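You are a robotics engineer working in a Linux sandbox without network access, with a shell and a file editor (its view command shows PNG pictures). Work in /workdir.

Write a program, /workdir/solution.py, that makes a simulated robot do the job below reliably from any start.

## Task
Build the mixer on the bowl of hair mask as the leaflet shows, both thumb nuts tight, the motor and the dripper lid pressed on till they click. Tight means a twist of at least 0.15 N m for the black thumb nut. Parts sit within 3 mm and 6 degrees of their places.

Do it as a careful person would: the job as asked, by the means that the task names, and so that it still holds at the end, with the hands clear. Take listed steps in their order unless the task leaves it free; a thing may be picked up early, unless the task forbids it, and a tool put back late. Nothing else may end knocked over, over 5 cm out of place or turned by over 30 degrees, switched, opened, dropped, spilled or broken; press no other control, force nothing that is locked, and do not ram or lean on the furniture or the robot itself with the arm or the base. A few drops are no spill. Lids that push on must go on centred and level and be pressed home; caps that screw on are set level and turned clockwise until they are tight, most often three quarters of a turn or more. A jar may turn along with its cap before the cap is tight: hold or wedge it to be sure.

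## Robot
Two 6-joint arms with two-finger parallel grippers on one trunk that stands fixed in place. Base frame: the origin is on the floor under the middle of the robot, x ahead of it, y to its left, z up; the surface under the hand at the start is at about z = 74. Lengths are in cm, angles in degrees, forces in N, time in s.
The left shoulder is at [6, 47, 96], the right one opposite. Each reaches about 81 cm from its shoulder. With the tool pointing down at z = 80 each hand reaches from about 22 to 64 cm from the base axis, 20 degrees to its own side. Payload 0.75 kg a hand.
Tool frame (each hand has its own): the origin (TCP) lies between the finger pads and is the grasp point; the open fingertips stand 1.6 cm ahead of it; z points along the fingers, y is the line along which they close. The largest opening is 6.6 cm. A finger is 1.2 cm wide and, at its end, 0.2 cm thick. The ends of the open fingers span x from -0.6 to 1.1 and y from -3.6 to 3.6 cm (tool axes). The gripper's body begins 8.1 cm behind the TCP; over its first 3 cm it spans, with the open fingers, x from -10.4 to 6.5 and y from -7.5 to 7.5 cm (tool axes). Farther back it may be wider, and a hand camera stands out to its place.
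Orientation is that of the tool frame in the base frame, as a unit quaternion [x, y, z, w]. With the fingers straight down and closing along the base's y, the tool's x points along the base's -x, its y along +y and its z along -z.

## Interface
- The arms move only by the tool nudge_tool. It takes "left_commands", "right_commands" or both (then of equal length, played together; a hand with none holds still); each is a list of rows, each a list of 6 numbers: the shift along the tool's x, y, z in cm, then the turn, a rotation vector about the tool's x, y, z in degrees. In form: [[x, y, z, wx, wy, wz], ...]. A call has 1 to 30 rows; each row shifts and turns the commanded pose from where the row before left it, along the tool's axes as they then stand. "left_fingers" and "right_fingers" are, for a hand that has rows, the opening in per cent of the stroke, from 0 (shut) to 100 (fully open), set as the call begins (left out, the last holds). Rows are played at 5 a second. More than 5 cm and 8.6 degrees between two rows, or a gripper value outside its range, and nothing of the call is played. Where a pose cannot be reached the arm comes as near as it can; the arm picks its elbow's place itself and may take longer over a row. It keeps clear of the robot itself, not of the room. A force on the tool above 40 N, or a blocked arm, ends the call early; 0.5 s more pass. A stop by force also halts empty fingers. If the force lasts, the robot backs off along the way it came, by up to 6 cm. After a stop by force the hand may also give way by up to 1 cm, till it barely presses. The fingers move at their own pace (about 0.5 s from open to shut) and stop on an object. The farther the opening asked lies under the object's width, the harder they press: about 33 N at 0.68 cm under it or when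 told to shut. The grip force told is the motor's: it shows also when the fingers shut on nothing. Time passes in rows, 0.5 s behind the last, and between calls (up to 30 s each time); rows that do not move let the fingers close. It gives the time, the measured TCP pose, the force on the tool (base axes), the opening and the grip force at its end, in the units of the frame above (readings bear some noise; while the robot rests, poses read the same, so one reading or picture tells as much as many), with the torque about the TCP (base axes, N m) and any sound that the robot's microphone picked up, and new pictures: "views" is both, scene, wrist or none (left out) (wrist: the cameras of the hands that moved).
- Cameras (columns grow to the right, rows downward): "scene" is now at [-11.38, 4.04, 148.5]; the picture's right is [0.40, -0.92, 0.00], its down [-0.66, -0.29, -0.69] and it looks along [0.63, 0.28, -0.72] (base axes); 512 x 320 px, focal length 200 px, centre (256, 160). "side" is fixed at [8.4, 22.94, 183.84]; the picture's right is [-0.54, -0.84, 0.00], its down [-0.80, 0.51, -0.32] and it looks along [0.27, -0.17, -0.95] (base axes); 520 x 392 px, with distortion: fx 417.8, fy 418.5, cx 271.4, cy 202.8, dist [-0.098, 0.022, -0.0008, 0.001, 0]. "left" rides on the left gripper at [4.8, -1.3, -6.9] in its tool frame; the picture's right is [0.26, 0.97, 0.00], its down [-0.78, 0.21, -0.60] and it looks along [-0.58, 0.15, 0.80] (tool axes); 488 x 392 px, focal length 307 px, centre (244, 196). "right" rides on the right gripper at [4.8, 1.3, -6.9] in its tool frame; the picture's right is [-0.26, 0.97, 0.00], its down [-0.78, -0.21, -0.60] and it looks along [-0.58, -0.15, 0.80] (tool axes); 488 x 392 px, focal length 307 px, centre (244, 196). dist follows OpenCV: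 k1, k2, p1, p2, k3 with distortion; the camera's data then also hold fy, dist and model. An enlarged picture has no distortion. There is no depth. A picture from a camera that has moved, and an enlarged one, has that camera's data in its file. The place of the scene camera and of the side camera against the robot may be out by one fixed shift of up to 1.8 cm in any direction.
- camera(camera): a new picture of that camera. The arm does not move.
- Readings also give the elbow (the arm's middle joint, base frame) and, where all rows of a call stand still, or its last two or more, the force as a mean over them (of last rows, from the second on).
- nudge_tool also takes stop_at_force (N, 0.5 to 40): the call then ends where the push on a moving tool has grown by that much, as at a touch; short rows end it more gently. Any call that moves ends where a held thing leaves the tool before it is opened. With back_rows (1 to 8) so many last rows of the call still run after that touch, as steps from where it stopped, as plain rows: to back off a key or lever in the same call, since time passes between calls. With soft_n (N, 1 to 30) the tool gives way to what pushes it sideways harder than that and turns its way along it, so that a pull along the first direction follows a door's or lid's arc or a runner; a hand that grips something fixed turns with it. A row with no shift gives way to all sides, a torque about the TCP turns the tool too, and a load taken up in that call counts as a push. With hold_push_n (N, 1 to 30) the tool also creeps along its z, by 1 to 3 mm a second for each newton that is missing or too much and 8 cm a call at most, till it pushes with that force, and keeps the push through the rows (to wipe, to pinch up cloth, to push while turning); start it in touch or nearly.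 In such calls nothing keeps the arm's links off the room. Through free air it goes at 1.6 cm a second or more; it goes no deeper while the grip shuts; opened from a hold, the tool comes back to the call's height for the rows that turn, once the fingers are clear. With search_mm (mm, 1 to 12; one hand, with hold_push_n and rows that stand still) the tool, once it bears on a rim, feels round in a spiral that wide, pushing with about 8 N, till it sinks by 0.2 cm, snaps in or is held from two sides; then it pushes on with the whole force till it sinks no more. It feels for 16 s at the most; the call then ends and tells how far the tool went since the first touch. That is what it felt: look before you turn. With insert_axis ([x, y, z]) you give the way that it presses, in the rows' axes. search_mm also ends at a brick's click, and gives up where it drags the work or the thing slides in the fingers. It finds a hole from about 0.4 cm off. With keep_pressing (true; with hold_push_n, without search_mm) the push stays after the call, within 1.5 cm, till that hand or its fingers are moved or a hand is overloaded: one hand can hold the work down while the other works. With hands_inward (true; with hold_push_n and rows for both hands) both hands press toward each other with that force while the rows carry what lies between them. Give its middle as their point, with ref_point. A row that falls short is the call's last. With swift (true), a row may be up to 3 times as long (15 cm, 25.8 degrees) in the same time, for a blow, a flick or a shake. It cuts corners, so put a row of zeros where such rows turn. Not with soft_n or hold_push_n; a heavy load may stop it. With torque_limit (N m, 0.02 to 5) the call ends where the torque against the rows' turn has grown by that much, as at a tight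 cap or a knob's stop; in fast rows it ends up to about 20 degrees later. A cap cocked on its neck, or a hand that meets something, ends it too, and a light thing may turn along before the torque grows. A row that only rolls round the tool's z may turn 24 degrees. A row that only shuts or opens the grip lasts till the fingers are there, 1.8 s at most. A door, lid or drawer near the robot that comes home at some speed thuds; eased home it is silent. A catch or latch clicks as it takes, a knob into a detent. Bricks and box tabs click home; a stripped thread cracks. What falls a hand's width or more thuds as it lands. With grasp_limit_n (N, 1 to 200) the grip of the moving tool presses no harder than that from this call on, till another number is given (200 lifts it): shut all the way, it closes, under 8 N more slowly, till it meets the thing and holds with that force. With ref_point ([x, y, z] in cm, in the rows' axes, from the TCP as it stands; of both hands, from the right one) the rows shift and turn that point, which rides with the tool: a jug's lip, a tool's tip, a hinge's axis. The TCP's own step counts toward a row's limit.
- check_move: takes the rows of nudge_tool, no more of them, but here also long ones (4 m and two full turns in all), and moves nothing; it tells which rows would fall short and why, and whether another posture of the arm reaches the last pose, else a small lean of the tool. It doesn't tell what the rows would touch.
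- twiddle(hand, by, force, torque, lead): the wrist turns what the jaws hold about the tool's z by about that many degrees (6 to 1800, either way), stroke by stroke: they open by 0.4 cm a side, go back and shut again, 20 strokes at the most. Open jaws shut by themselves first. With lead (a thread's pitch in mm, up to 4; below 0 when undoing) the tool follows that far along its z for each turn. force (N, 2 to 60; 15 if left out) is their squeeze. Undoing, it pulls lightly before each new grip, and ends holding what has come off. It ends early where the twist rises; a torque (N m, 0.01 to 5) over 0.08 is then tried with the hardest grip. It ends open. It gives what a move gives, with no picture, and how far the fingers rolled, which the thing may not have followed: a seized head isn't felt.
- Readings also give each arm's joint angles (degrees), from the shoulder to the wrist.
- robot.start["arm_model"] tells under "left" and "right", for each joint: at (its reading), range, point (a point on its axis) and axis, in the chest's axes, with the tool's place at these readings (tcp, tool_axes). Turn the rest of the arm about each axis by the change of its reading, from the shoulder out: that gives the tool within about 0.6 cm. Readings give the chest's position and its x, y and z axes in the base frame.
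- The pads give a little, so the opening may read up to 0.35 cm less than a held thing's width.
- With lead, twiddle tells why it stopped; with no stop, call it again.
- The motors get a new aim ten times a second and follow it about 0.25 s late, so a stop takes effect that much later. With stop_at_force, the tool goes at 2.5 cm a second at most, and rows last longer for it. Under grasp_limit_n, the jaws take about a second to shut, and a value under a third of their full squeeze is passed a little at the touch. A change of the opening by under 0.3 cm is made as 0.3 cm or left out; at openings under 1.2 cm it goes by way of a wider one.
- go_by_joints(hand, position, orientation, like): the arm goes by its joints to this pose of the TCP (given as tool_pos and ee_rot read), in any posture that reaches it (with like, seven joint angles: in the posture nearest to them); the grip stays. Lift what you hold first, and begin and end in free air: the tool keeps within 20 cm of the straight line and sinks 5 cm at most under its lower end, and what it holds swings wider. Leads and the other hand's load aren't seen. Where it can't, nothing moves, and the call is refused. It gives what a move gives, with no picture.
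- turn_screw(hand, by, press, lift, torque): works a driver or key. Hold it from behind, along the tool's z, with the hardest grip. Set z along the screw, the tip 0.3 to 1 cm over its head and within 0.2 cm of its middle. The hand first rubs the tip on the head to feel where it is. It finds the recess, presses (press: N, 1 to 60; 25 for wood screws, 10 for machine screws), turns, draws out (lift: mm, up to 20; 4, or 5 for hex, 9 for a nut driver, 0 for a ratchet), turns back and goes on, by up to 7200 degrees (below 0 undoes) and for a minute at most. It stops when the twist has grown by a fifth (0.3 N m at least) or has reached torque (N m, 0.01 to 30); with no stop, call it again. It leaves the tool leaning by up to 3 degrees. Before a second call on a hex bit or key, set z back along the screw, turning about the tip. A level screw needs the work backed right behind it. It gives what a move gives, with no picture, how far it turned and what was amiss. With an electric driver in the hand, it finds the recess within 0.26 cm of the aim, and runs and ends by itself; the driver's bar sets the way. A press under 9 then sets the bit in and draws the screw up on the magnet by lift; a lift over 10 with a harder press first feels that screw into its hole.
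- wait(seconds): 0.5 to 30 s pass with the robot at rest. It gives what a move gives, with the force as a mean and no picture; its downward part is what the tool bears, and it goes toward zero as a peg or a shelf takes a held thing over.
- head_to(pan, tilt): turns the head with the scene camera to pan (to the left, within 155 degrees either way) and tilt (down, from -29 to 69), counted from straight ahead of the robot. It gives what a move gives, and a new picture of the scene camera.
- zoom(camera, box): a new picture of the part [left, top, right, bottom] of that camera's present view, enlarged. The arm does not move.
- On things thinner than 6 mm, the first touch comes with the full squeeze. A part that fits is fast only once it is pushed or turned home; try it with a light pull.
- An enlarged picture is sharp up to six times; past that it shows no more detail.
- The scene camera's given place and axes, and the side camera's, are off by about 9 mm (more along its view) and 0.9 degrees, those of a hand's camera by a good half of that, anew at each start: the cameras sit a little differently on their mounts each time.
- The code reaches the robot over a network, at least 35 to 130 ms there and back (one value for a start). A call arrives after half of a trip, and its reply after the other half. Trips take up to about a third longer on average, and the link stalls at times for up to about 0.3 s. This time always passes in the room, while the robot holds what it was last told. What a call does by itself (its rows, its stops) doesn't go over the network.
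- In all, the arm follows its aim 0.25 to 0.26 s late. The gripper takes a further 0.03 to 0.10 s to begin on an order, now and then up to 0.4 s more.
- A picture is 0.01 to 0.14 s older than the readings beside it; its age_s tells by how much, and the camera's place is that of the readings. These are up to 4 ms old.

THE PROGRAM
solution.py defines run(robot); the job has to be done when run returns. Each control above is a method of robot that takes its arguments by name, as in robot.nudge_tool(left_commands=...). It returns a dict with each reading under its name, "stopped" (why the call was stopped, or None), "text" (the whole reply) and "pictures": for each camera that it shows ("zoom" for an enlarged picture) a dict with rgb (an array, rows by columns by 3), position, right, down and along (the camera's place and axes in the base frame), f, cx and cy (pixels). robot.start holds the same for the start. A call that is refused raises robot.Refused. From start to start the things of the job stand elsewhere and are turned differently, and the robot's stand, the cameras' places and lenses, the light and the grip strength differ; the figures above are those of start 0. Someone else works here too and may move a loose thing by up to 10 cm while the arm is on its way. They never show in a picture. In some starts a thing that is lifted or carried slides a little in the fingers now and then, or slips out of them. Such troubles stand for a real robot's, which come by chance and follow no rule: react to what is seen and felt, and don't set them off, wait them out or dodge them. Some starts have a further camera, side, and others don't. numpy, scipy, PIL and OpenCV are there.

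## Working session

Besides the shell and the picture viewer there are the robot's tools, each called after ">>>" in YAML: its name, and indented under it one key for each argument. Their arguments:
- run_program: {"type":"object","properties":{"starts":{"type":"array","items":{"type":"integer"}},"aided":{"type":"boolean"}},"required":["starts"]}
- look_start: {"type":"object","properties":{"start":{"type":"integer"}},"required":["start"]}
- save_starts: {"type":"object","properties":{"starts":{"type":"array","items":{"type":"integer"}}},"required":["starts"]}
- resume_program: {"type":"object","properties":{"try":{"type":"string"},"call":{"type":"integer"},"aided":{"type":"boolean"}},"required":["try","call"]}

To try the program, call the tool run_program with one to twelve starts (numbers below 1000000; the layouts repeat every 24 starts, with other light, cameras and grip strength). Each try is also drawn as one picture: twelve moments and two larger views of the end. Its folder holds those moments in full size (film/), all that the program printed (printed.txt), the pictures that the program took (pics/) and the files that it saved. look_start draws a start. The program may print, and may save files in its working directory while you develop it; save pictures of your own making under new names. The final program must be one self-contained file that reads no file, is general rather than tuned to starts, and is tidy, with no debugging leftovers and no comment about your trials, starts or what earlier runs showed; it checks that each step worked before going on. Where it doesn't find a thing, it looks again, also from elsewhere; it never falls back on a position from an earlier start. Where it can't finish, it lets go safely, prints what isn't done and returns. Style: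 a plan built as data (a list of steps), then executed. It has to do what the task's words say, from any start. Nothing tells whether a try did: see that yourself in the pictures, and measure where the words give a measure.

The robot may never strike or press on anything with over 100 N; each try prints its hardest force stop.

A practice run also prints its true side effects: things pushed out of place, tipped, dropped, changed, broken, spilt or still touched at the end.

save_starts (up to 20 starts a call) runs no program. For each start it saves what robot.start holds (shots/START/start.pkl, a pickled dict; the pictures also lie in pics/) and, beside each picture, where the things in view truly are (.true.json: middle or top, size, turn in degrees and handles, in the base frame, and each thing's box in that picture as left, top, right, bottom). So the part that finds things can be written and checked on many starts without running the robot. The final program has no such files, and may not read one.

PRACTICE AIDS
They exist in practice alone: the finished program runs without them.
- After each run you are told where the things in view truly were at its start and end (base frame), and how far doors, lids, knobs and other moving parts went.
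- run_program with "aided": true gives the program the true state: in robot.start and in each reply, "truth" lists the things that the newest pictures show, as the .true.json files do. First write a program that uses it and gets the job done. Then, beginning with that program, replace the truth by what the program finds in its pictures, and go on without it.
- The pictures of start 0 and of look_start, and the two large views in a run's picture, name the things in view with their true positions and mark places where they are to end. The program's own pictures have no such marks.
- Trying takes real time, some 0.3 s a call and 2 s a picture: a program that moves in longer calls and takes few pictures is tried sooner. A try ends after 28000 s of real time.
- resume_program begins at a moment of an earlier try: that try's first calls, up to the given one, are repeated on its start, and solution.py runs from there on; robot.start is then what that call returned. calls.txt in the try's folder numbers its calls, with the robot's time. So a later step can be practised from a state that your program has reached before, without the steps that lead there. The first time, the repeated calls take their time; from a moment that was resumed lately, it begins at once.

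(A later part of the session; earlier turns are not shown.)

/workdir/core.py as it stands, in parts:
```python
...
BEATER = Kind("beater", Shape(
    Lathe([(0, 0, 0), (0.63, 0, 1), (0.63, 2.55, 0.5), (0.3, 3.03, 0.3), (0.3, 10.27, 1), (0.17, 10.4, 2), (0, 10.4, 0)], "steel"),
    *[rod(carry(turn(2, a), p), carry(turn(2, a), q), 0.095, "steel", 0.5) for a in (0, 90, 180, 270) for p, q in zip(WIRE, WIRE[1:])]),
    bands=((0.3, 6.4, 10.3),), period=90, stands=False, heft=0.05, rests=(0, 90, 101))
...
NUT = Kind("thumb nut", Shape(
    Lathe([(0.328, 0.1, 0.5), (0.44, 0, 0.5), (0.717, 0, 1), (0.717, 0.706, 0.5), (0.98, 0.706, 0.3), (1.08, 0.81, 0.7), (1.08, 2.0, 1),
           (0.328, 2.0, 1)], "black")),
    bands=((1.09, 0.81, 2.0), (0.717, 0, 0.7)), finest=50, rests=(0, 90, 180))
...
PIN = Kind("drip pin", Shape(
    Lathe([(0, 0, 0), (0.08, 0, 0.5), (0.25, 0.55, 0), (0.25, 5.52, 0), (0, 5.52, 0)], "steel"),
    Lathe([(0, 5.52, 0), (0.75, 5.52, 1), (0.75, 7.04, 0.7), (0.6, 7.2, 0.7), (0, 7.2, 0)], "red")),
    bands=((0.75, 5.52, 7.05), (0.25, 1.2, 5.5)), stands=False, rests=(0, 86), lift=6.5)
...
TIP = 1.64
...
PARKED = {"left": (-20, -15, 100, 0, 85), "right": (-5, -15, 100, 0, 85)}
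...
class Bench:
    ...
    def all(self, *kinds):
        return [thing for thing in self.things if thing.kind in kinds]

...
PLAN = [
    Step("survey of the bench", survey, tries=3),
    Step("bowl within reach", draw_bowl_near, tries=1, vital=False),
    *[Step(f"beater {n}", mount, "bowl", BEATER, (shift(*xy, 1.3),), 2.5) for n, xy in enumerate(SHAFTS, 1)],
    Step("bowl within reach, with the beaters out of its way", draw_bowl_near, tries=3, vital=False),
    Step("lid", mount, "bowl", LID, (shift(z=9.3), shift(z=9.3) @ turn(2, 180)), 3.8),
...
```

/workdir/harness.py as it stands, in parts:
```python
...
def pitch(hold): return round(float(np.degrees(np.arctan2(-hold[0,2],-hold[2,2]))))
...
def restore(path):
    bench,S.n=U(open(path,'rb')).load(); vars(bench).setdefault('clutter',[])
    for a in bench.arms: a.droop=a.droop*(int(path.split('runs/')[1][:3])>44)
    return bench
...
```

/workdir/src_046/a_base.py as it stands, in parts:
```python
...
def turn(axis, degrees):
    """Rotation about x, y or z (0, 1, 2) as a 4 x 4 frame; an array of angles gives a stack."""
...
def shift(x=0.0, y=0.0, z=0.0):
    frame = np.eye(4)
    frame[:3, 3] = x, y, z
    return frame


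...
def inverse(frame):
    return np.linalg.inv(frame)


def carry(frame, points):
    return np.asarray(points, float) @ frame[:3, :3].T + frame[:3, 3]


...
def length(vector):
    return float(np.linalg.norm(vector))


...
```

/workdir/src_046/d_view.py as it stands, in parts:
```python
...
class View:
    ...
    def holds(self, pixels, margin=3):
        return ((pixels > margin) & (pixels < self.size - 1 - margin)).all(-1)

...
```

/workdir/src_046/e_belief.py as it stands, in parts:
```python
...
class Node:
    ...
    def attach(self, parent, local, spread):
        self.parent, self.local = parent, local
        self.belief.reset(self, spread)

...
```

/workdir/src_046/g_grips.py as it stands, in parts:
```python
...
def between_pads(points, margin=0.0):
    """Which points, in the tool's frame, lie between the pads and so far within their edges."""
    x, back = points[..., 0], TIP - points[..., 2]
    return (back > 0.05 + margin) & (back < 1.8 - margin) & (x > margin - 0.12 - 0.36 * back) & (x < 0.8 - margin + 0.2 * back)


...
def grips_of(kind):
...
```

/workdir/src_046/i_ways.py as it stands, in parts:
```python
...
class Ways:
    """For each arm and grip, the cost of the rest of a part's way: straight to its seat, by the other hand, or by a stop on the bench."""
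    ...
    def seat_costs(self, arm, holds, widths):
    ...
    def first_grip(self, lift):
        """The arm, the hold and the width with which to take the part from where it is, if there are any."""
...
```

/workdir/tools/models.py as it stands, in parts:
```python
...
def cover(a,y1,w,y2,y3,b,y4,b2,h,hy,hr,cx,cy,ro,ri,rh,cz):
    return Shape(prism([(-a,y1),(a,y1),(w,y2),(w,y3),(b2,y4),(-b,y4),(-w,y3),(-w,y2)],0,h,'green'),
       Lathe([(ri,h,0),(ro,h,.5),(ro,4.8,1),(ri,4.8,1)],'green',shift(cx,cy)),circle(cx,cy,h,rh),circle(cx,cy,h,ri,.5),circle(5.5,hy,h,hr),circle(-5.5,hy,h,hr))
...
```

```bash
cd /workdir && cat tools/seg.sh tools/mis.sh tools/plan.py tools/ed.py; W=230 bash tools/seg.sh 046 72 436 475
```

```text
#!/bin/bash
# seg.sh run start from to
grep -v -e "m fingers" -e "stops so far" /workdir/runs/$1_start$2/log.txt | awk -v a=$3 -v b=$4 '$1>=a && $1<=b' | cut -c1-${W:-170}
#!/bin/bash
for d in /workdir/runs/$1_start*; do echo "== ${d##*_}: $(grep CHECKPOINT $d/log.txt | tail -1 | cut -c1-90)"; grep -e MISHAP -e Traceback $d/log.txt | sed 's/MISHAP //; s/is not where it was thought to be/LOST/; s/ the / /g' | awk '{n=$1; $1=""; if($0==p){c++} else {if(p)printf "%s%s%s;", pn, p, (c>1?" x"c:""); p=$0; pn=n; c=1}} END{printf "%s%s%s\n", pn, p, (c>1?" x"c:"")}' | cut -c1-${W:-900}; done
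"""Dry run of the planner from a checkpoint."""
import sys; sys.path.insert(0,'/workdir')
from harness import *
def dry(b,thing,step,base):
    ways=Ways(b,thing,step,base); out=[]; arm=None
    for _ in range(8):
        if arm is None:
            g=ways.first_grip(max(thing.kind.lift,0))
            if g is None: return None,out+['NO GRIP']
            arm,hold,w=g; tool=thing.frame@inverse(hold); arm.joints=arm.solve(tool); out.append('%s%d(e%d)'%(arm.side[0],pitch(hold),arm.joints[2]))
            thing.attach(arm,hold,np.zeros((6,6))); arm.load,arm.width=thing,w
        move,target=ways.next_move(arm)
        if move=='fit':
            d=Descent(b,arm,step,base,target); arm.joints=arm.solve(d.tool(step.entry+2)); out.append('F%s%d(e%d)'%(arm.side[0],pitch(thing.local),arm.joints[2])); return d,out
        arm.joints=np.r_[PARKED[arm.side],0.]; 
        if move=='stage':
            out.append('S'); thing.attach(None,target,np.zeros((6,6))); arm.load=None; arm=None
        else:
            j,hold,w=meeting(b,arm,target); arm.load=None; arm=arm.mate; thing.attach(arm,hold,np.zeros((6,6))); arm.load,arm.width=thing,w; out.append('P%d'%pitch(hold))
    return None,out
if __name__=='__main__':
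  for ck in sys.argv[2:]:
    b=restore('/workdir/runs/'+ck+'.pkl'); line=[]
    for a in b.arms: a.joints=np.r_[PARKED[a.side],0.]
    for step in PLAN:
        if step.kind and step.name not in b.done:
            thing=min([t for t in b.all(step.kind) if t not in b.fitted.values()],key=lambda t:length(t.centre-b.bowl.centre)); base=b.fitted[step.base]; seat=step.seats[0]
            if step.kind.name in sys.argv[1].split(',') or sys.argv[1]=='all':
                try: d,out=dry(b,thing,step,base)
                except Mishap as e: d,out=None,[str(e)]
                line.append(step.name+': '+' '.join(out)); seat=d.seat if d else seat
            for a in b.arms: a.load=None; a.joints=np.r_[PARKED[a.side],0.]
            thing.attach(base,seat,np.zeros((6,6))); thing.seat=seat; b.fitted[step.name]=thing
    print(ck.split('/')[0],' | '.join(line),flush=True)
def edit(p,*pairs):
    p='/workdir/'+p; s=open(p).read()
    for a,b in pairs:
        assert s.count(a)==1,(p,s.count(a),a); s=s.replace(a,b)
    open(p,'w').write(s)
def between(p,a,b,new):
    p='/workdir/'+p; s=open(p).read(); i=s.index(a); j=s.index(b,i) if b else len(s)
    open(p,'w').write(s[:i]+new+s[j:])
 436  travel right [58. 46. 51.  3. 83. 93.] short -0.3
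 438   spot motor [ 48.17 -22.06  77.02] tilt 89 true [ 0.17 -0.46  0.02] 90 [0.51 0.51 0.31]
 438   spot dripper lid [ 60.76 -12.7   75.57] tilt 0 true [ 0.16 -0.5   0.07] 0 [0.41 0.41 0.34]
 438   spot thumb nut [ 55.88 -15.34  75.8 ] tilt 0 true [ 0.18 -0.54  0.  ] 0 [0.42 0.42 0.23]
 438   spot thumb nut [37.13 -1.77 75.8 ] tilt 0 true [ 0.13 -0.47  0.  ] 0 [0.7  0.7  0.43]
 439  travel right [ 40.  48.  51.  33.  84. 101.] short -0.0
 441   m r thumb nut score 0.72 seen 215 step [ 0.01 -0.01 -0.02 -0.05  0.07 -0.01] chi 0 true [ 0.14 -0.47 -0.01] tilt 0.1/0
 441   m r thumb nut score 0.68 seen 208 step [-0.02  0.02  0.    0.02 -0.08 -1.03] chi 0 true [ 0.13 -0.45  0.03] tilt 0.0/0
 441   m r thumb nut score 0.34 seen 329 step [-0.26  0.27  0.8  -0.15  0.15  0.02] chi 5 true [ 0.3  -0.62  0.33] tilt 179.8/0
 441   m r thumb nut score 0.29 seen 336 step [-0.17  0.17  0.48  0.01 -0.13  0.15] chi 7 true [ 0.13 -0.45  0.82] tilt 179.9/0
 441   m r thumb nut score 0.33 seen 235 step [-0.27  0.12 -0.11 23.54 31.13 -6.33] chi 23 true [ 0.54 -0.82  0.17] tilt 52.9/0
 441   m FAIL r thumb nut score 0.12 seen 281 step [-0.05  0.01 -0.19 -0.94  2.79  9.97] chi 2 true [ 0.54 -0.82  0.17] tilt 52.9/0
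 441   m r thumb nut score 0.34 seen 328 step [-0.76  0.75  0.8  -0.08  0.17  0.03] chi 8 true [ 0.34 -0.66  0.25] tilt 179.8/0
 441   m r thumb nut score 0.29 seen 336 step [-0.21  0.21  0.56 -0.03 -0.13 -0.03] chi 10 true [ 0.14 -0.45  0.81] tilt 179.9/0
 441   m FAIL r thumb nut score 0.16 seen 297 step [ 0.27 -0.28 -0.86 -0.16 -0.15 -0.02] chi 4 true [ 0.15 -0.53  0.08] tilt 89.1/0
 441   m FAIL r thumb nut score 0.18 seen 252 step [0.04 0.1  0.93 6.   8.38 1.75] chi 6 true [ 0.15 -0.53  0.08] tilt 89.1/0
 441   m FAIL r thumb nut score 0.15 seen 285 step [ 0.45  0.06  0.29 -2.24 14.9  -7.73] chi 5 true [ 0.1  -0.45  0.09] tilt 87.3/0
 441   m FAIL r thumb nut score 0.16 seen 273 step [0.11 0.01 0.42 0.01 0.01 0.16] chi 1 true [ 0.1  -0.45  0.09] tilt 87.3/0
 441   m FAIL r thumb nut score 0.17 seen 295 step [ 0.81 -0.81 -0.6  -5.26 -4.28 16.75] chi 12 true [-0.4   0.17  0.14] tilt 93.3/0
 441   m FAIL r thumb nut score 0.18 seen 249 step [ 0.38 -0.58  0.43  7.87  3.32 11.28] chi 7 true [-0.4   0.17  0.14] tilt 93.3/0
 441   m r thumb nut score 0.72 seen 215 step [ 0.01 -0.01 -0.02 -0.05  0.07 -0.01] chi 0 true [ 0.14 -0.47 -0.01] tilt 0.1/0
 441   m r thumb nut score 0.68 seen 208 step [-0.02  0.02  0.    0.02 -0.08 -1.03] chi 0 true [ 0.13 -0.45  0.03] tilt 0.0/0
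 441 IDENT thumb nut [37.13 -1.75 75.83] tilt 0 true [ 0.13 -0.45  0.03] 0
 441 PICK left thumb nut pitch 0 w 2.18 at [37.13 -1.75 75.83]
 441  travel right [ -5. -15. 100.   0.  85.  90.] short -0.3
 442  travel left [58. 57. 47. -1. 78. -0.] short -0.4
 444   m l thumb nut score 0.61 seen 214 step [-0.04 -0.06  0.1   0.24  0.14  1.96] chi 4 true [ 0.12 -0.52  0.04] tilt 0.2/0
 447   settle [-0.05  0.03 -0.15  0.42  0.2   0.08]
 449   fingers left 0 -> 2.03 32.3
 451   m l thumb nut score 0.55 seen 245 step [-0.    0.03  0.1  -0.12  0.04  0.19] chi 1 true [ 0.14 -0.53  0.01] tilt 0.3/0
 451 PASS left [180, 180, -165, 180, 180, -165, -150, 165]
 451  travel left [ 47.  16.  83.  61.  45. -12.] short -0.3
 452  travel right [ 32.  22. 118. 133.  90.   9.] short -0.5
 454   m l thumb nut score 0.54 seen 245 step [-0.    0.01  0.01  0.02 -0.05  0.07] chi 0 true [ 0.06 -0.44  0.16] tilt 65.4/65
 455   m r thumb nut score 0.40 seen 278 step [ 0.06  0.05 -0.01  0.35  0.23 -0.23] chi 5 true [ 0.1  -0.49  0.15] tilt 65.1/65
 457   m r thumb nut score 0.37 seen 261 step [ 0.01  0.09  0.06 -0.    0.01 -0.45] chi 12 true [ 0.12 -0.47  0.02] tilt 65.1/65
 460   settle [-0.01 -0.02  0.04 -0.03  0.01 -0.17]
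 462   fingers right 0 -> 2.09 31.8
 463   fingers left 2.88 -> 2.84 0.1
 465   m r thumb nut score 0.43 seen 305 step [ 0.02  0.03 -0.01  0.09 -0.17  0.35] chi 0 true [ 0.13 -0.48  0.09] tilt 65.0/65
 465  travel left [-20. -15. 100.   0.  85. -14.] short -0.4
 466 PASS right [15, 15, -30, -30, -15, -15, 30, 30]
 466  travel right [ 53.   6.  83.   8.  52. -94.] short -0.5
 468  travel left [ 39.  50.  73. 122. 103.  61.] short -0.2
 470   m r thumb nut score 0.42 seen 306 step [-0.01  0.03 -0.02 -0.   -0.33 -0.22] chi 0 true [ 0.23 -0.43  0.1 ] tilt 138.8/139
 470   m r thumb nut score 0.42 seen 306 step [-0.01  0.03 -0.02  0.03 -0.35 -0.25] chi 0 true [ 0.23 -0.41  0.09] tilt 138.7/139
 471   m l thumb nut score 0.51 seen 207 step [-0.07 -0.03  0.01  0.4   0.63  0.51] chi 10 true [ 0.21 -0.39  0.08] tilt 138.8/139
 473   m l thumb nut score 0.51 seen 211 step [ 0.07 -0.04  0.04 -0.25  0.15  0.  ] chi 18 true [ 0.13 -0.41  0.05] tilt 139.0/139
 475   settle [ 0.04 -0.01 -0.14  0.06  0.11  0.07]
```

```bash
cd /workdir && cat > /tmp/t1.py <<'E'
import sys; sys.path.insert(0,'/workdir')
from harness import *
b=restore('/workdir/runs/046_start72/ck/cover.pkl')
for a in b.arms: a.joints=np.r_[PARKED[a.side],0.]
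step=[s for s in PLAN if s.name=='thumb nut 1'][0]
thing=min(b.all(NUT),key=lambda t:length(t.centre-(37,-1.7,75.8))); base=b.fitted['lid']
ways=Ways(b,thing,step,base)
arm,hold,w=ways.first_grip(3)
print(arm.side,pitch(hold),hold[:3,3], 'tip above nut foot', (inverse(hold)@(0.35,0,TIP,1))[2])
arm.load,arm.width=thing,w
for dz in (-0.4,-0.3,-0.2,-0.1,0,0.1,0.2,0.3):
    for dx in (-0.15,0,0.15):
        thing.attach(arm,shift(dx,0,dz)@hold,np.zeros((6,6)))
        spins=turn(2,np.arange(0,360,5)); holds=(thing.local@spins)[None]
        print(dz,dx,'%.2f'%ways.seat_costs(arm,holds,np.array([w])).min(),end=' | ')
    print()
E
cd /tmp && python3 t1.py; cd /workdir; W=200 bash tools/seg.sh 046 56 478 492; grep -n "PICK\|PASS\|STAGE\|FIT\|MISHAP" runs/046_start72/log.txt | sed -n 14,45p
```

```text
left 0 [-0.    0.    2.31] tip above nut foot 0.6700000000000002
-0.4 -0.15 1.47 | -0.4 0 1.44 | -0.4 0.15 1.41 | 
-0.3 -0.15 0.99 | -0.3 0 0.98 | -0.3 0.15 0.96 | 
-0.2 -0.15 0.75 | -0.2 0 0.74 | -0.2 0.15 0.73 | 
-0.1 -0.15 0.60 | -0.1 0 0.59 | -0.1 0.15 0.59 | 
0 -0.15 0.50 | 0 0 0.50 | 0 0.15 0.49 | 
0.1 -0.15 0.43 | 0.1 0 0.43 | 0.1 0.15 0.42 | 
0.2 -0.15 0.38 | 0.2 0 0.37 | 0.2 0.15 0.37 | 
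0.3 -0.15 0.35 | 0.3 0 0.35 | 0.3 0.15 0.35 | 
 480   m r thumb nut score 0.48 seen 338 step [ 0.05  0.02 -0.07  0.17  0.48  0.61] chi 4 true [-0.43 -0.08  0.02] tilt 179.6/180
 482   settle [-0.06 -0.01 -0.05  0.08  0.21 -0.13]
 484   fingers right 0 -> 2.07 32.5
 486   m r thumb nut score 0.54 seen 301 step [ 0.07  0.03 -0.06 -0.18  0.08 -0.  ] chi 0 true [-0.47 -0.09 -0.05] tilt 179.2/180
 486 PASS right [0, 0, 0, 0, 0, 0, 0, 0]
 486  travel right [ 35.  35.  87. 111.  99.  57.] short -0.1
 488  travel left [ 57.  20.  51.   3.  75. -94.] short -0.5
 490   m r thumb nut score 0.39 seen 299 step [-0.01  0.02 -0.    0.04  0.48 -0.27] chi 1 true [-0.25  0.01  0.09] tilt 34.4/35
 490   m r thumb nut score 0.39 seen 299 step [-0.01  0.02 -0.    0.02  0.53 -0.31] chi 0 true [-0.25  0.02  0.09] tilt 34.4/35
 490   m r thumb nut score 0.39 seen 300 step [-0.01  0.02 -0.    0.02  0.52 -0.3 ] chi 0 true [-0.26  0.02  0.09] tilt 34.4/35
 490   m r thumb nut score 0.39 seen 300 step [-0.01  0.02 -0.    0.02  0.52 -0.3 ] chi 0 true [-0.26  0.02  0.09] tilt 34.4/35
 491   m l thumb nut score 0.40 seen 193 step [ 0.05 -0.06  0.02 -0.1   0.08 -0.14] chi 1 true [-0.21 -0.06  0.1 ] tilt 34.4/35
950: 278 PASS right [-45, -45, 45, 45, -45, -45, 45, 45]
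962: 293 FIT left orange gear 1 pitch -45
1006: 316 PICK right orange gear pitch -45 w 1.8 at [ 33.9  -26.13  75.39]
1012: 325 PASS right [-45, 45, -45, 45, -60, 60, 75, -60]
1024: 339 FIT left orange gear 2 pitch -45
1076: 361 PICK left blue gear pitch 15 w 1.6 at [37.5  -7.18 76.11]
1087: 373 FIT left blue gear pitch 15
1134: 398 PICK left cover pitch 45 w 5.17 at [45.57 -6.7  77.18]
1142: 409 FIT left cover pitch 44
1191: 441 PICK left thumb nut pitch 0 w 2.18 at [37.13 -1.75 75.83]
1198: 451 PASS left [180, 180, -165, 180, 180, -165, -150, 165]
1209: 466 PASS right [15, 15, -30, -30, -15, -15, 30, 30]
1221: 481 STAGE left [36.  -0.5 74.8]
1245: 494 PICK right thumb nut pitch 0 w 2.18 at [36.12 -0.63 75.81]
1251: 502 STAGE right [36.  -0.5 74.8]
1276: 513 PICK right thumb nut pitch 0 w 2.18 at [36.08 -0.36 75.79]
1282: 521 STAGE right [36.  -0.5 74.8]
1305: 534 PICK right thumb nut pitch 0 w 2.18 at [36.15 -0.32 75.8 ]
1311: 542 STAGE right [36.  -0.5 74.8]
1336: 554 PICK right thumb nut pitch 0 w 2.18 at [35.99 -0.49 75.79]
1342: 562 STAGE right [36.  -0.5 74.8]
1367: 573 PICK right thumb nut pitch 0 w 2.18 at [35.94 -0.57 75.83]
1373: 581 STAGE right [36.  -0.5 74.8]
1378: 589 MISHAP thumb nut 1: the thumb nut does not get to its place
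1406: 598 PICK right thumb nut pitch 30 w 2.18 at [ 55.85 -15.42  75.85]
1412: 605 STAGE right [36.  7. 74.]
1439: 617 PICK left thumb nut pitch 0 w 2.18 at [36.06  7.19 75.06]
1446: 628 FIT left thumb nut 1 pitch 0
1548: 716 PICK left thumb nut pitch 0 w 2.18 at [36.11 -0.49 75.83]
1556: 726 FIT left thumb nut 2 pitch 0
1723: 878 PICK right motor pitch -105 w 4.4 at [ 48.17 -22.16  77.06]
1729: 886 PASS right [0, 0, 15, 15, -15, -15, 0, 0]
```

```bash
cd /workdir && W=200 bash tools/seg.sh 046 72 424 436; W=200 bash tools/seg.sh 046 72 615 632;  W=200 bash tools/seg.sh 046 56 492 530 | grep -v " m "
```

```text
 424   sink to 1.29 at 1.47 aside [0. 0.] off [ 0.25 -0.04  0.    0.04 -0.37  0.3 ] F [-1.9, 0.2, 5.3] gap 5.08
 425   sink to 0.84 at 0.86 aside [0. 0.] off [ 0.06 -0.06  0.   -0.1  -0.15  0.04] F [1.6, -0.9, 3.3] gap 5.08
 426   sink to 0.39 at 0.42 aside [0. 0.] off [ 0.04 -0.05  0.   -0.08 -0.15  0.06] F [1.6, 0.1, 3.8] gap 5.08
 427   sink to -0.06 at 0.13 aside [0. 0.] off [ 0.09 -0.08  0.   -0.25 -0.07  0.29] F [1.1, 0.7, 6.0] gap 5.08
 428   sink to -0.25 at 0.07 aside [0. 0.] off [ 0.05 -0.03  0.   -0.12  0.16  0.37] F [-2.6, 1.0, 5.4] gap 5.08
 430   fingers left 6.2 -> 6.18 0.1
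 432   m l lid score 0.36 seen 19 step [-0.06  0.01 -0.01  0.01 -0.   -0.62] chi 2 true [ 0.11 -0.58  0.07] tilt 0.1/0
 433   m l cover score 0.48 seen 170 step [ 0.02 -0.08  0.01  0.36  1.43  0.01] chi 1 true [ 0.21 -0.63 -0.02] tilt 1.6/1
 433 SEAT cover [0.09 0.09 1.63]
 433 CHECKPOINT cover call 433 real 1521 cpu 184 robot 774.0
 433 STEP thumb nut 1
 433  travel left [ 32.  22.  73.  -2.  86. -55.] short -0.2
 435   m l lid score 0.49 seen 180 step [ 0.08  0.04 -0.   -0.04 -0.14  0.39] chi 2 true [ 0.18 -0.55  0.08] tilt 0.2/0
 435   m l cover score 0.58 seen 341 step [-0.02  0.03 -0.04 -0.31 -0.4  -0.13] chi 5 true [ 0.22 -0.56 -0.  ] tilt 1.2/1
 435  travel left [-20. -15. 100.   0.  85. -54.] short -0.5
 436  travel right [58. 46. 51.  3. 83. 93.] short -0.3
 615  travel left [63. 48. 47. -8. 99. 66.] short -0.1
 617   m l thumb nut score 0.67 seen 197 step [-0.01  0.01  0.07  0.01 -0.18  0.07] chi 0 true [ 0.24 -0.51  0.03] tilt 0.2/0
 617   m l thumb nut score 0.68 seen 241 step [-0.05 -0.05  0.17 -0.27  0.39  9.5 ] chi 2 true [ 0.23 -0.51  0.08] tilt 0.3/0
 617   m l thumb nut score 0.33 seen 263 step [-0.09  0.08  0.78 -5.66 -6.32  0.03] chi 12 true [ 0.31 -0.58  0.32] tilt 171.5/0
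 617   m FAIL l thumb nut score 0.16 seen 329 step [ -0.17   0.05   0.64   3.83  -2.59 -13.38] chi 15 true [ 0.31 -0.58  0.32] tilt 171.5/0
 617   m FAIL l thumb nut score 0.20 seen 254 step [ 0.03  0.1   0.86 -1.85 -5.38 11.96] chi 5 true [ 0.27 -0.6   0.09] tilt 87.0/0
 617   m FAIL l thumb nut score 0.16 seen 289 step [ 0.34  0.32 -0.61 -0.06  0.76  3.93] chi 2 true [ 0.27 -0.6   0.09] tilt 87.0/0
 617   m l thumb nut score 0.67 seen 198 step [ -0.43   0.26  -0.07  -4.73 -12.69   0.19] chi 3 true [ 0.22 -0.5   0.07] tilt 0.1/0
 617   m l thumb nut score 0.69 seen 241 step [-0.03 -0.06  0.12 -0.37  0.34  1.77] chi 2 true [ 0.26 -0.51  0.06] tilt 0.5/0
 617   m FAIL l thumb nut score 0.22 seen 248 step [-0.65  0.4   0.62 -1.96 -4.3  -9.21] chi 7 true [ 0.94 -0.96  0.19] tilt 96.6/0
 617   m FAIL l thumb nut score 0.21 seen 254 step [ -1.14  -0.01   0.38   3.01   3.95 -10.07] chi 10 true [ 0.94 -0.96  0.19] tilt 96.6/0
 617   m FAIL l thumb nut score 0.24 seen 279 step [ -0.    -0.37  -1.11 -15.8   13.84 -11.05] chi 17 true [ 0.67 -0.15  0.08] tilt 71.1/0
 617   m l thumb nut score 0.39 seen 237 step [ 0.24  0.22  0.54 -3.56  5.35  1.42] chi 2 true [0.95 0.11 0.53] tilt 64.7/0
 617   m FAIL l thumb nut score 0.21 seen 251 step [ 0.12  0.06  0.52  5.29 -5.99  1.26] chi 2 true [ 0.09 -0.64  0.25] tilt 100.9/0
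 617   m l thumb nut score 0.31 seen 344 step [-0.21 -0.19  0.47 -0.09  0.22  0.44] chi 1 true [-0.02 -0.74  0.51] tilt 101.2/0
 617   m l thumb nut score 0.67 seen 198 step [ -0.43   0.26  -0.07  -4.73 -12.69   0.19] chi 3 true [ 0.22 -0.5   0.07] tilt 0.1/0
 617   m l thumb nut score 0.69 seen 241 step [-0.03 -0.06  0.12 -0.37  0.34  1.77] chi 2 true [ 0.26 -0.51  0.06] tilt 0.5/0
 617 IDENT thumb nut [36.06  7.19 75.06] tilt 0 true [ 0.26 -0.51  0.06] 0
 617 PICK left thumb nut pitch 0 w 2.18 at [36.06  7.19 75.06]
 617  travel left [53. 40. 81. -1. 60. -2.] short -0.2
 619   m l thumb nut score 0.59 seen 215 step [-0.03 -0.03  0.03  0.54 -0.14 -1.79] chi 4 true [ 0.24 -0.55  0.07] tilt 0.1/0
 622   settle [-0.05  0.05 -0.09 -0.06  0.23  0.26]
 624   fingers left 0 -> 2.09 31.8
 626   m l thumb nut score 0.60 seen 235 step [ 0.1  -0.12  0.06  0.41 -0.41  0.  ] chi 2 true [ 0.16 -0.45  0.06] tilt 0.5/0
 626  travel left [40. 37. 62. -1. 82. 11.] short 0.0
 628 FIT left thumb nut 1 pitch 0
 631   settle [-0.01 -0.08  0.12 -0.06  0.02 -0.04]
 632   m l thumb nut score 0.59 seen 235 step [-0.01  0.01 -0.01  0.09 -0.12  0.  ] chi 0 true [ 0.25 -0.5   0.11] tilt 0.7/1
 497   settle [ 0.11  0.06  0.1  -0.06 -0.05  0.05]
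 499   fingers left 0 -> 2.07 32.8
 500   fingers right 2.88 -> 2.87 0.0
 502  travel right [ -5. -15. 100.   0.  85.  55.] short -0.2
 503 PASS left [-165, -165, 180, 180, 180, 180, -165, 165]
 503  travel left [58. 21. 62.  3. 58. 57.] short -0.5
 504  travel right [ 34.  40.  96. 123. 108.  21.] short 0.3
 513   settle [ 0.04 -0.    0.06 -0.05 -0.09  0.05]
 515   fingers right 0 -> 2.07 32.8
 516   fingers left 2.88 -> 2.87 0.0
 518  travel left [-20. -15. 100.   0.  85.  58.] short -0.2
 519 PASS right [15, 15, -15, -15, 30, 30, -30, -30]
 519  travel right [ 35.  35.  87. 112.  98. 117.] short -0.5
 520  travel left [ 54.  10.  71.  12.  56. 136.] short -0.2
 529   settle [ 0.14  0.    0.08 -0.25 -0.19  0.17]
```

```bash
cd /workdir && for d in runs/04[1-6]_start*; do if grep -q "STEP drip pin" $d/log.txt; then echo -n "${d#runs/}: "; awk '/STEP drip pin/{f=1} /CHECKPOINT drip pin/{f=0} f' $d/log.txt | grep -e PICK -e "PASS" -e FIT -e MISHAP -e "PUT DOWN" | sed -E 's/^ *[0-9]+ //; s/drip pin:? ?//g; s/ at \[.*//; s/pitch //; s/(PASS [a-z]+ \[-?[0-9]+).*/\1/; s/MISHAP/!/' | tr '\n' ';' | cut -c1-330; echo; fi; done | grep -v '^$'
```

```text
041_start29: PICK right 75 w 1.5;FIT right 70;! the does not go on;FIT right 70;! the does not go on;FIT right 82;! the is not over its place;PUT DOWN right;! the is not where it was thought to be;! the is not where it was thought to be;! the is not where it was thought to be;PICK right -150 w 0.5;! the is not where it was thought to be;! th
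041_start33: PICK right 90 w 1.5;! the fingers did not get the ;PICK right 0 w 1.5;PASS right [90;! the can't be made out in the hand;! the right arm was stopped on its way;PUT DOWN left;FIT left 90;! the can't be made out in the hand;! the is not where it was thought to be;! the is not where it was thought to be;! the is not where it was th
041_start34: PICK right 60 w 1.5;FIT right 56;! the does not go on;FIT right 57;! the does not go on;FIT right 92;! the does not go on;PUT DOWN right;! the is not where it was thought to be;! the is not to be found;! the is not where it was thought to be;! no way to get at the ;! the is not where it was thought to be;! Not done: , lid still 
041_start35: PICK right 45 w 1.5;FIT right 44;
041_start36: PICK right -60 w 1.5;FIT right -60;
041_start38: PICK right -75 w 1.5;! the fingers did not get the ;PICK right -75 w 1.5;FIT right -75;! the does not go on;FIT right -75;! the does not go on;PUT DOWN right;PICK right -105 w 1.5;PASS right [0;FIT left 0;
041_start39: PICK right 90 w 1.5;! the fingers did not get the ;PICK right 90 w 1.5;! the is not where it was thought to be;PICK right 60 w 0.5;! the lies otherwise than it seemed;PICK right -30 w 0.5;! the is not where it was thought to be;PICK right 90 w 1.5;PASS right [0;FIT left 0;
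042_start41: PICK right 60 w 1.5;PASS right [-135;PASS left [60;PASS right [-150;PASS left [60;FIT right 60;! the right hand is held up;FIT right 60;! the right hand is held up;FIT right 60;! the right hand is held up;PUT DOWN right;! the is not where it was thought to be;! the is not where it was thought to be;PICK right 60 w 1.5;PASS right
042_start42: PICK right 75 w 1.5;FIT right 72;! the is not where it was thought to be;PUT DOWN left;PICK left 75 w 1.5;FIT left 76;
042_start43: PICK right 45 w 1.5;FIT right 44;
042_start49: PICK right 60 w 1.5;FIT right 58;! the right hand is held up;PASS right [-150;! the left hand is held up;FIT right 93;! the does not sit right;! the dripper lid is not where it was thought to be;! the dripper lid is not where it was thought to be;! the dripper lid is not where it was thought to be;! the dripper lid is not where 
042_start51: PICK right 60 w 1.5;FIT right 59;! the right hand is held up;FIT right 59;! the right hand is held up;FIT right 59;
042_start53: PICK right 75 w 1.5;FIT right 71;! the right hand is held up;FIT right 71;
042_start54: PICK right 30 w 1.5;PASS right [-120;PASS left [-150;PASS right [0;FIT left 0;
042_start57: PICK right 30 w 1.5;PASS right [-120;PASS left [-150;PASS right [0;FIT left -1;
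042_start58: PICK right -60 w 1.5;FIT right -59;
042_start61: PICK right 30 w 1.5;PASS right [-120;PASS left [-150;PASS right [0;FIT left 0;
046_start40: PUT DOWN right;PICK left 75 w 1.5;FIT left 73;
046_start49: PICK right -75 w 1.5;! the fingers did not get the ;PICK right 75 w 1.5;FIT right 67;! the has missed its place;FIT right 85;! the is not over its place;PUT DOWN right;! the dripper lid is not where it was thought to be;! dripper: the dripper is not where it was thought to be;! dripper: the dripper is not where it was thought to
046_start53: PICK right 30 w 1.5;PASS right [-120;PASS left [-150;PASS right [0;FIT left 1;
046_start56: ! the is not where it was thought to be;! the is not where it was thought to be;! the is not where it was thought to be;! the is not where it was thought to be;! the is not where it was thought to be;! the is not where it was thought to be;! the is not where it was thought to be;! the is not where it was thought to be;! Not done
046_start65: PICK right -75 w 1.5;FIT right -76;
046_start66: PICK right 30 w 1.5;PASS right [-120;PASS left [-150;PASS right [15;FIT left 15;
046_start72: PICK right 75 w 1.5;FIT right 75;
046_start74: PICK right 45 w 1.5;FIT right 45;
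046_start75: PICK right 30 w 1.5;PASS right [-120;PASS left [-150;PASS right [0;FIT left 1;
046_start78: PICK right 30 w 1.5;PASS right [60;PASS left [-120;PASS right [-15;FIT left -15;
046_start79: PICK right -75 w 1.5;! the fingers did not get the ;PICK right -75 w 1.5;FIT right -77;
```

```bash
cd /workdir && cat > /tmp/t2.py <<'E'
import sys; sys.path.insert(0,'/workdir')
from harness import *
for K in (PIN,BEATER):
    g=grips_of(K)
    for h,w,c in zip(g.holds[:,0],g.width,g.cost):
        if abs(pitch(h))<=105:
            o=h[:3,3]; th=np.degrees(np.arctan2(4.8-o[0],o[2]+6.9))
            ax=carry(h,np.array([(0,0,z) for z in np.linspace(0,K.shape.hull[:,2].max(),200)])); m=between_pads(ax)
            print(K.name,pitch(h),w,'cost %.2f'%c,'theta %.0f'%th,'mid of bite z %.2f'%ax[m][:,2].mean(),'at height %.1f'%np.linspace(0,K.shape.hull[:,2].max(),200)[m].mean())
E
cd /tmp; python3 t2.py
```

```text
drip pin -105 1.5 cost 0.70 theta 61 mid of bite z 0.67 at height 6.2
drip pin -105 1.5 cost 0.93 theta 62 mid of bite z 0.64 at height 6.6
drip pin -105 1.5 cost 1.31 theta 56 mid of bite z 1.29 at height 5.7
drip pin -90 1.5 cost 0.70 theta 55 mid of bite z 0.70 at height 6.2
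drip pin -90 1.5 cost 1.12 theta 53 mid of bite z 0.70 at height 5.7
drip pin -90 1.5 cost 1.06 theta 56 mid of bite z 0.70 at height 6.7
drip pin -75 1.5 cost 0.69 theta 49 mid of bite z 0.70 at height 6.3
drip pin -75 1.5 cost 1.06 theta 48 mid of bite z 0.70 at height 5.7
drip pin -75 1.5 cost 1.40 theta 48 mid of bite z 1.32 at height 6.8
drip pin -60 1.5 cost 0.68 theta 43 mid of bite z 0.66 at height 6.4
drip pin -60 1.5 cost 0.91 theta 42 mid of bite z 0.66 at height 5.8
drip pin -60 1.5 cost 1.40 theta 42 mid of bite z 1.34 at height 6.8
drip pin -45 1.5 cost 1.63 theta 36 mid of bite z 1.32 at height 6.8
drip pin -45 1.5 cost 0.65 theta 36 mid of bite z 0.94 at height 6.2
drip pin -30 1.5 cost 0.65 theta 30 mid of bite z 0.84 at height 6.3
drip pin -30 1.5 cost 1.31 theta 30 mid of bite z 1.19 at height 6.7
drip pin -30 1.5 cost 1.87 theta 29 mid of bite z 1.28 at height 6.9
drip pin -15 1.5 cost 1.40 theta 23 mid of bite z 1.16 at height 6.8
drip pin -15 1.5 cost 1.96 theta 23 mid of bite z 1.26 at height 6.9
drip pin -15 1.5 cost 0.65 theta 24 mid of bite z 0.76 at height 6.3
drip pin 0 1.5 cost 1.45 theta 17 mid of bite z 1.17 at height 6.8
drip pin 0 1.5 cost 2.06 theta 17 mid of bite z 1.26 at height 6.9
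drip pin 0 1.5 cost 0.65 theta 18 mid of bite z 0.73 at height 6.4
drip pin 15 1.5 cost 1.40 theta 11 mid of bite z 1.16 at height 6.8
drip pin 15 1.5 cost 1.96 theta 10 mid of bite z 1.26 at height 6.9
drip pin 15 1.5 cost 0.65 theta 12 mid of bite z 0.76 at height 6.3
drip pin 30 1.5 cost 0.65 theta 6 mid of bite z 0.84 at height 6.3
drip pin 30 1.5 cost 1.31 theta 4 mid of bite z 1.19 at height 6.7
drip pin 30 1.5 cost 1.87 theta 4 mid of bite z 1.28 at height 6.9
drip pin 45 1.5 cost 1.63 theta -2 mid of bite z 1.32 at height 6.8
drip pin 45 1.5 cost 0.65 theta 1 mid of bite z 0.92 at height 6.3
drip pin 60 1.5 cost 0.77 theta -2 mid of bite z 0.60 at height 5.9
drip pin 60 1.5 cost 1.27 theta -7 mid of bite z 1.35 at height 6.7
drip pin 60 1.5 cost 0.65 theta -4 mid of bite z 0.60 at height 6.2
drip pin 75 1.5 cost 0.70 theta -10 mid of bite z 0.67 at height 6.4
drip pin 75 1.5 cost 0.93 theta -6 mid of bite z 0.67 at height 5.8
drip pin 75 1.5 cost 1.31 theta -12 mid of bite z 1.33 at height 6.7
drip pin 90 1.5 cost 0.70 theta -13 mid of bite z 0.70 at height 6.3
drip pin 90 1.5 cost 1.06 theta -9 mid of bite z 0.70 at height 5.8
drip pin 90 1.5 cost 1.12 theta -17 mid of bite z 0.70 at height 6.7
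drip pin 105 1.5 cost 0.69 theta -15 mid of bite z 0.69 at height 6.3
drip pin 105 1.5 cost 1.06 theta -20 mid of bite z 0.65 at height 6.7
drip pin 105 1.5 cost 1.40 theta -9 mid of bite z 1.29 at height 5.7
drip pin -105 0.5 cost 1.66 theta 42 mid of bite z 0.67 at height 1.9
drip pin -105 0.5 cost 1.66 theta 49 mid of bite z 0.68 at height 3.3
drip pin -90 0.5 cost 1.70 theta 41 mid of bite z 0.70 at height 2.0
drip pin -90 0.5 cost 1.73 theta 46 mid of bite z 0.70 at height 3.3
drip pin -75 0.5 cost 1.70 theta 38 mid of bite z 0.69 at height 2.0
drip pin -75 0.5 cost 1.70 theta 42 mid of bite z 0.70 at height 3.4
drip pin -60 0.5 cost 1.63 theta 36 mid of bite z 0.65 at height 2.1
drip pin -60 0.5 cost 1.63 theta 39 mid of bite z 0.66 at height 3.4
drip pin -45 0.5 cost 1.52 theta 33 mid of bite z 0.55 at height 2.2
drip pin -45 0.5 cost 1.50 theta 35 mid of bite z 0.55 at height 3.6
drip pin -30 0.5 cost 1.56 theta 31 mid of bite z 0.68 at height 2.0
drip pin -30 0.5 cost 1.52 theta 30 mid of bite z 0.67 at height 3.4
drip pin -15 0.5 cost 1.58 theta 28 mid of bite z 0.73 at height 2.0
drip pin 0 0.5 cost 1.61 theta 25 mid of bite z 0.71 at height 2.0
drip pin 15 0.5 cost 1.58 theta 23 mid of bite z 0.73 at height 2.0
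drip pin 30 0.5 cost 1.56 theta 21 mid of bite z 0.71 at height 2.0
drip pin 45 0.5 cost 1.50 theta 19 mid of bite z 0.57 at height 2.2
drip pin 45 0.5 cost 1.50 theta 12 mid of bite z 0.55 at height 3.6
drip pin 60 0.5 cost 1.56 theta 18 mid of bite z 0.61 at height 2.2
drip pin 60 0.5 cost 1.56 theta 10 mid of bite z 0.60 at height 3.5
drip pin 75 0.5 cost 1.66 theta 18 mid of bite z 0.67 at height 2.1
drip pin 75 0.5 cost 1.66 theta 8 mid of bite z 0.68 at height 3.4
drip pin 90 0.5 cost 1.70 theta 18 mid of bite z 0.70 at height 2.0
drip pin 90 0.5 cost 1.73 theta 9 mid of bite z 0.70 at height 3.4
drip pin 105 0.5 cost 1.70 theta 20 mid of bite z 0.70 at height 2.0
drip pin 105 0.5 cost 1.70 theta 11 mid of bite z 0.69 at height 3.3
beater -105 0.6 cost 0.77 theta 63 mid of bite z 0.68 at height 7.1
beater -105 0.6 cost 0.83 theta 67 mid of bite z 0.68 at height 8.3
beater -105 0.6 cost 0.86 theta 69 mid of bite z 0.68 at height 9.4
beater -90 0.6 cost 0.80 theta 57 mid of bite z 0.70 at height 7.2
beater -90 0.6 cost 0.89 theta 59 mid of bite z 0.70 at height 8.3
beater -90 0.6 cost 0.91 theta 62 mid of bite z 0.70 at height 9.5
beater -75 0.6 cost 0.80 theta 50 mid of bite z 0.69 at height 7.2
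beater -75 0.6 cost 0.86 theta 52 mid of bite z 0.69 at height 8.4
beater -75 0.6 cost 0.91 theta 54 mid of bite z 0.69 at height 9.5
beater -60 0.6 cost 0.74 theta 44 mid of bite z 0.67 at height 7.3
beater -60 0.6 cost 0.77 theta 45 mid of bite z 0.67 at height 8.4
beater -60 0.6 cost 0.86 theta 46 mid of bite z 0.67 at height 9.6
beater -45 0.6 cost 0.61 theta 37 mid of bite z 0.54 at height 7.4
beater -45 0.6 cost 0.67 theta 38 mid of bite z 0.54 at height 8.6
beater -45 0.6 cost 0.83 theta 38 mid of bite z 0.65 at height 9.6
beater -30 0.6 cost 0.65 theta 30 mid of bite z 0.69 at height 7.2
beater -30 0.6 cost 0.69 theta 30 mid of bite z 0.69 at height 8.4
beater -30 0.6 cost 0.78 theta 30 mid of bite z 0.71 at height 9.5
beater -15 0.6 cost 0.69 theta 24 mid of bite z 0.71 at height 7.2
beater -15 0.6 cost 0.73 theta 23 mid of bite z 0.71 at height 8.3
beater -15 0.6 cost 0.78 theta 23 mid of bite z 0.71 at height 9.5
beater 0 0.6 cost 0.69 theta 17 mid of bite z 0.71 at height 7.2
beater 0 0.6 cost 0.75 theta 16 mid of bite z 0.71 at height 8.3
beater 0 0.6 cost 0.81 theta 15 mid of bite z 0.71 at height 9.5
beater 15 0.6 cost 0.69 theta 10 mid of bite z 0.71 at height 7.2
beater 15 0.6 cost 0.73 theta 8 mid of bite z 0.71 at height 8.3
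beater 15 0.6 cost 0.78 theta 7 mid of bite z 0.71 at height 9.5
beater 30 0.6 cost 0.65 theta 4 mid of bite z 0.71 at height 7.2
beater 30 0.6 cost 0.67 theta 1 mid of bite z 0.71 at height 8.3
beater 30 0.6 cost 0.76 theta -1 mid of bite z 0.74 at height 9.5
beater 45 0.6 cost 0.60 theta -3 mid of bite z 0.54 at height 7.4
beater 45 0.6 cost 0.67 theta -6 mid of bite z 0.54 at height 8.6
beater 45 0.6 cost 0.83 theta -9 mid of bite z 0.65 at height 9.6
beater 60 0.6 cost 0.67 theta -9 mid of bite z 0.60 at height 7.4
beater 60 0.6 cost 0.71 theta -13 mid of bite z 0.60 at height 8.5
beater 60 0.6 cost 0.88 theta -17 mid of bite z 0.64 at height 9.6
beater 75 0.6 cost 0.74 theta -15 mid of bite z 0.68 at height 7.3
beater 75 0.6 cost 0.83 theta -20 mid of bite z 0.68 at height 8.4
beater 75 0.6 cost 0.88 theta -25 mid of bite z 0.68 at height 9.6
beater 90 0.6 cost 0.80 theta -20 mid of bite z 0.70 at height 7.2
beater 90 0.6 cost 0.89 theta -27 mid of bite z 0.70 at height 8.4
beater 90 0.6 cost 0.91 theta -33 mid of bite z 0.70 at height 9.5
beater 105 0.6 cost 0.80 theta -23 mid of bite z 0.70 at height 7.2
beater 105 0.6 cost 0.86 theta -33 mid of bite z 0.70 at height 8.3
beater 105 0.6 cost 0.91 theta -42 mid of bite z 0.70 at height 9.5
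```

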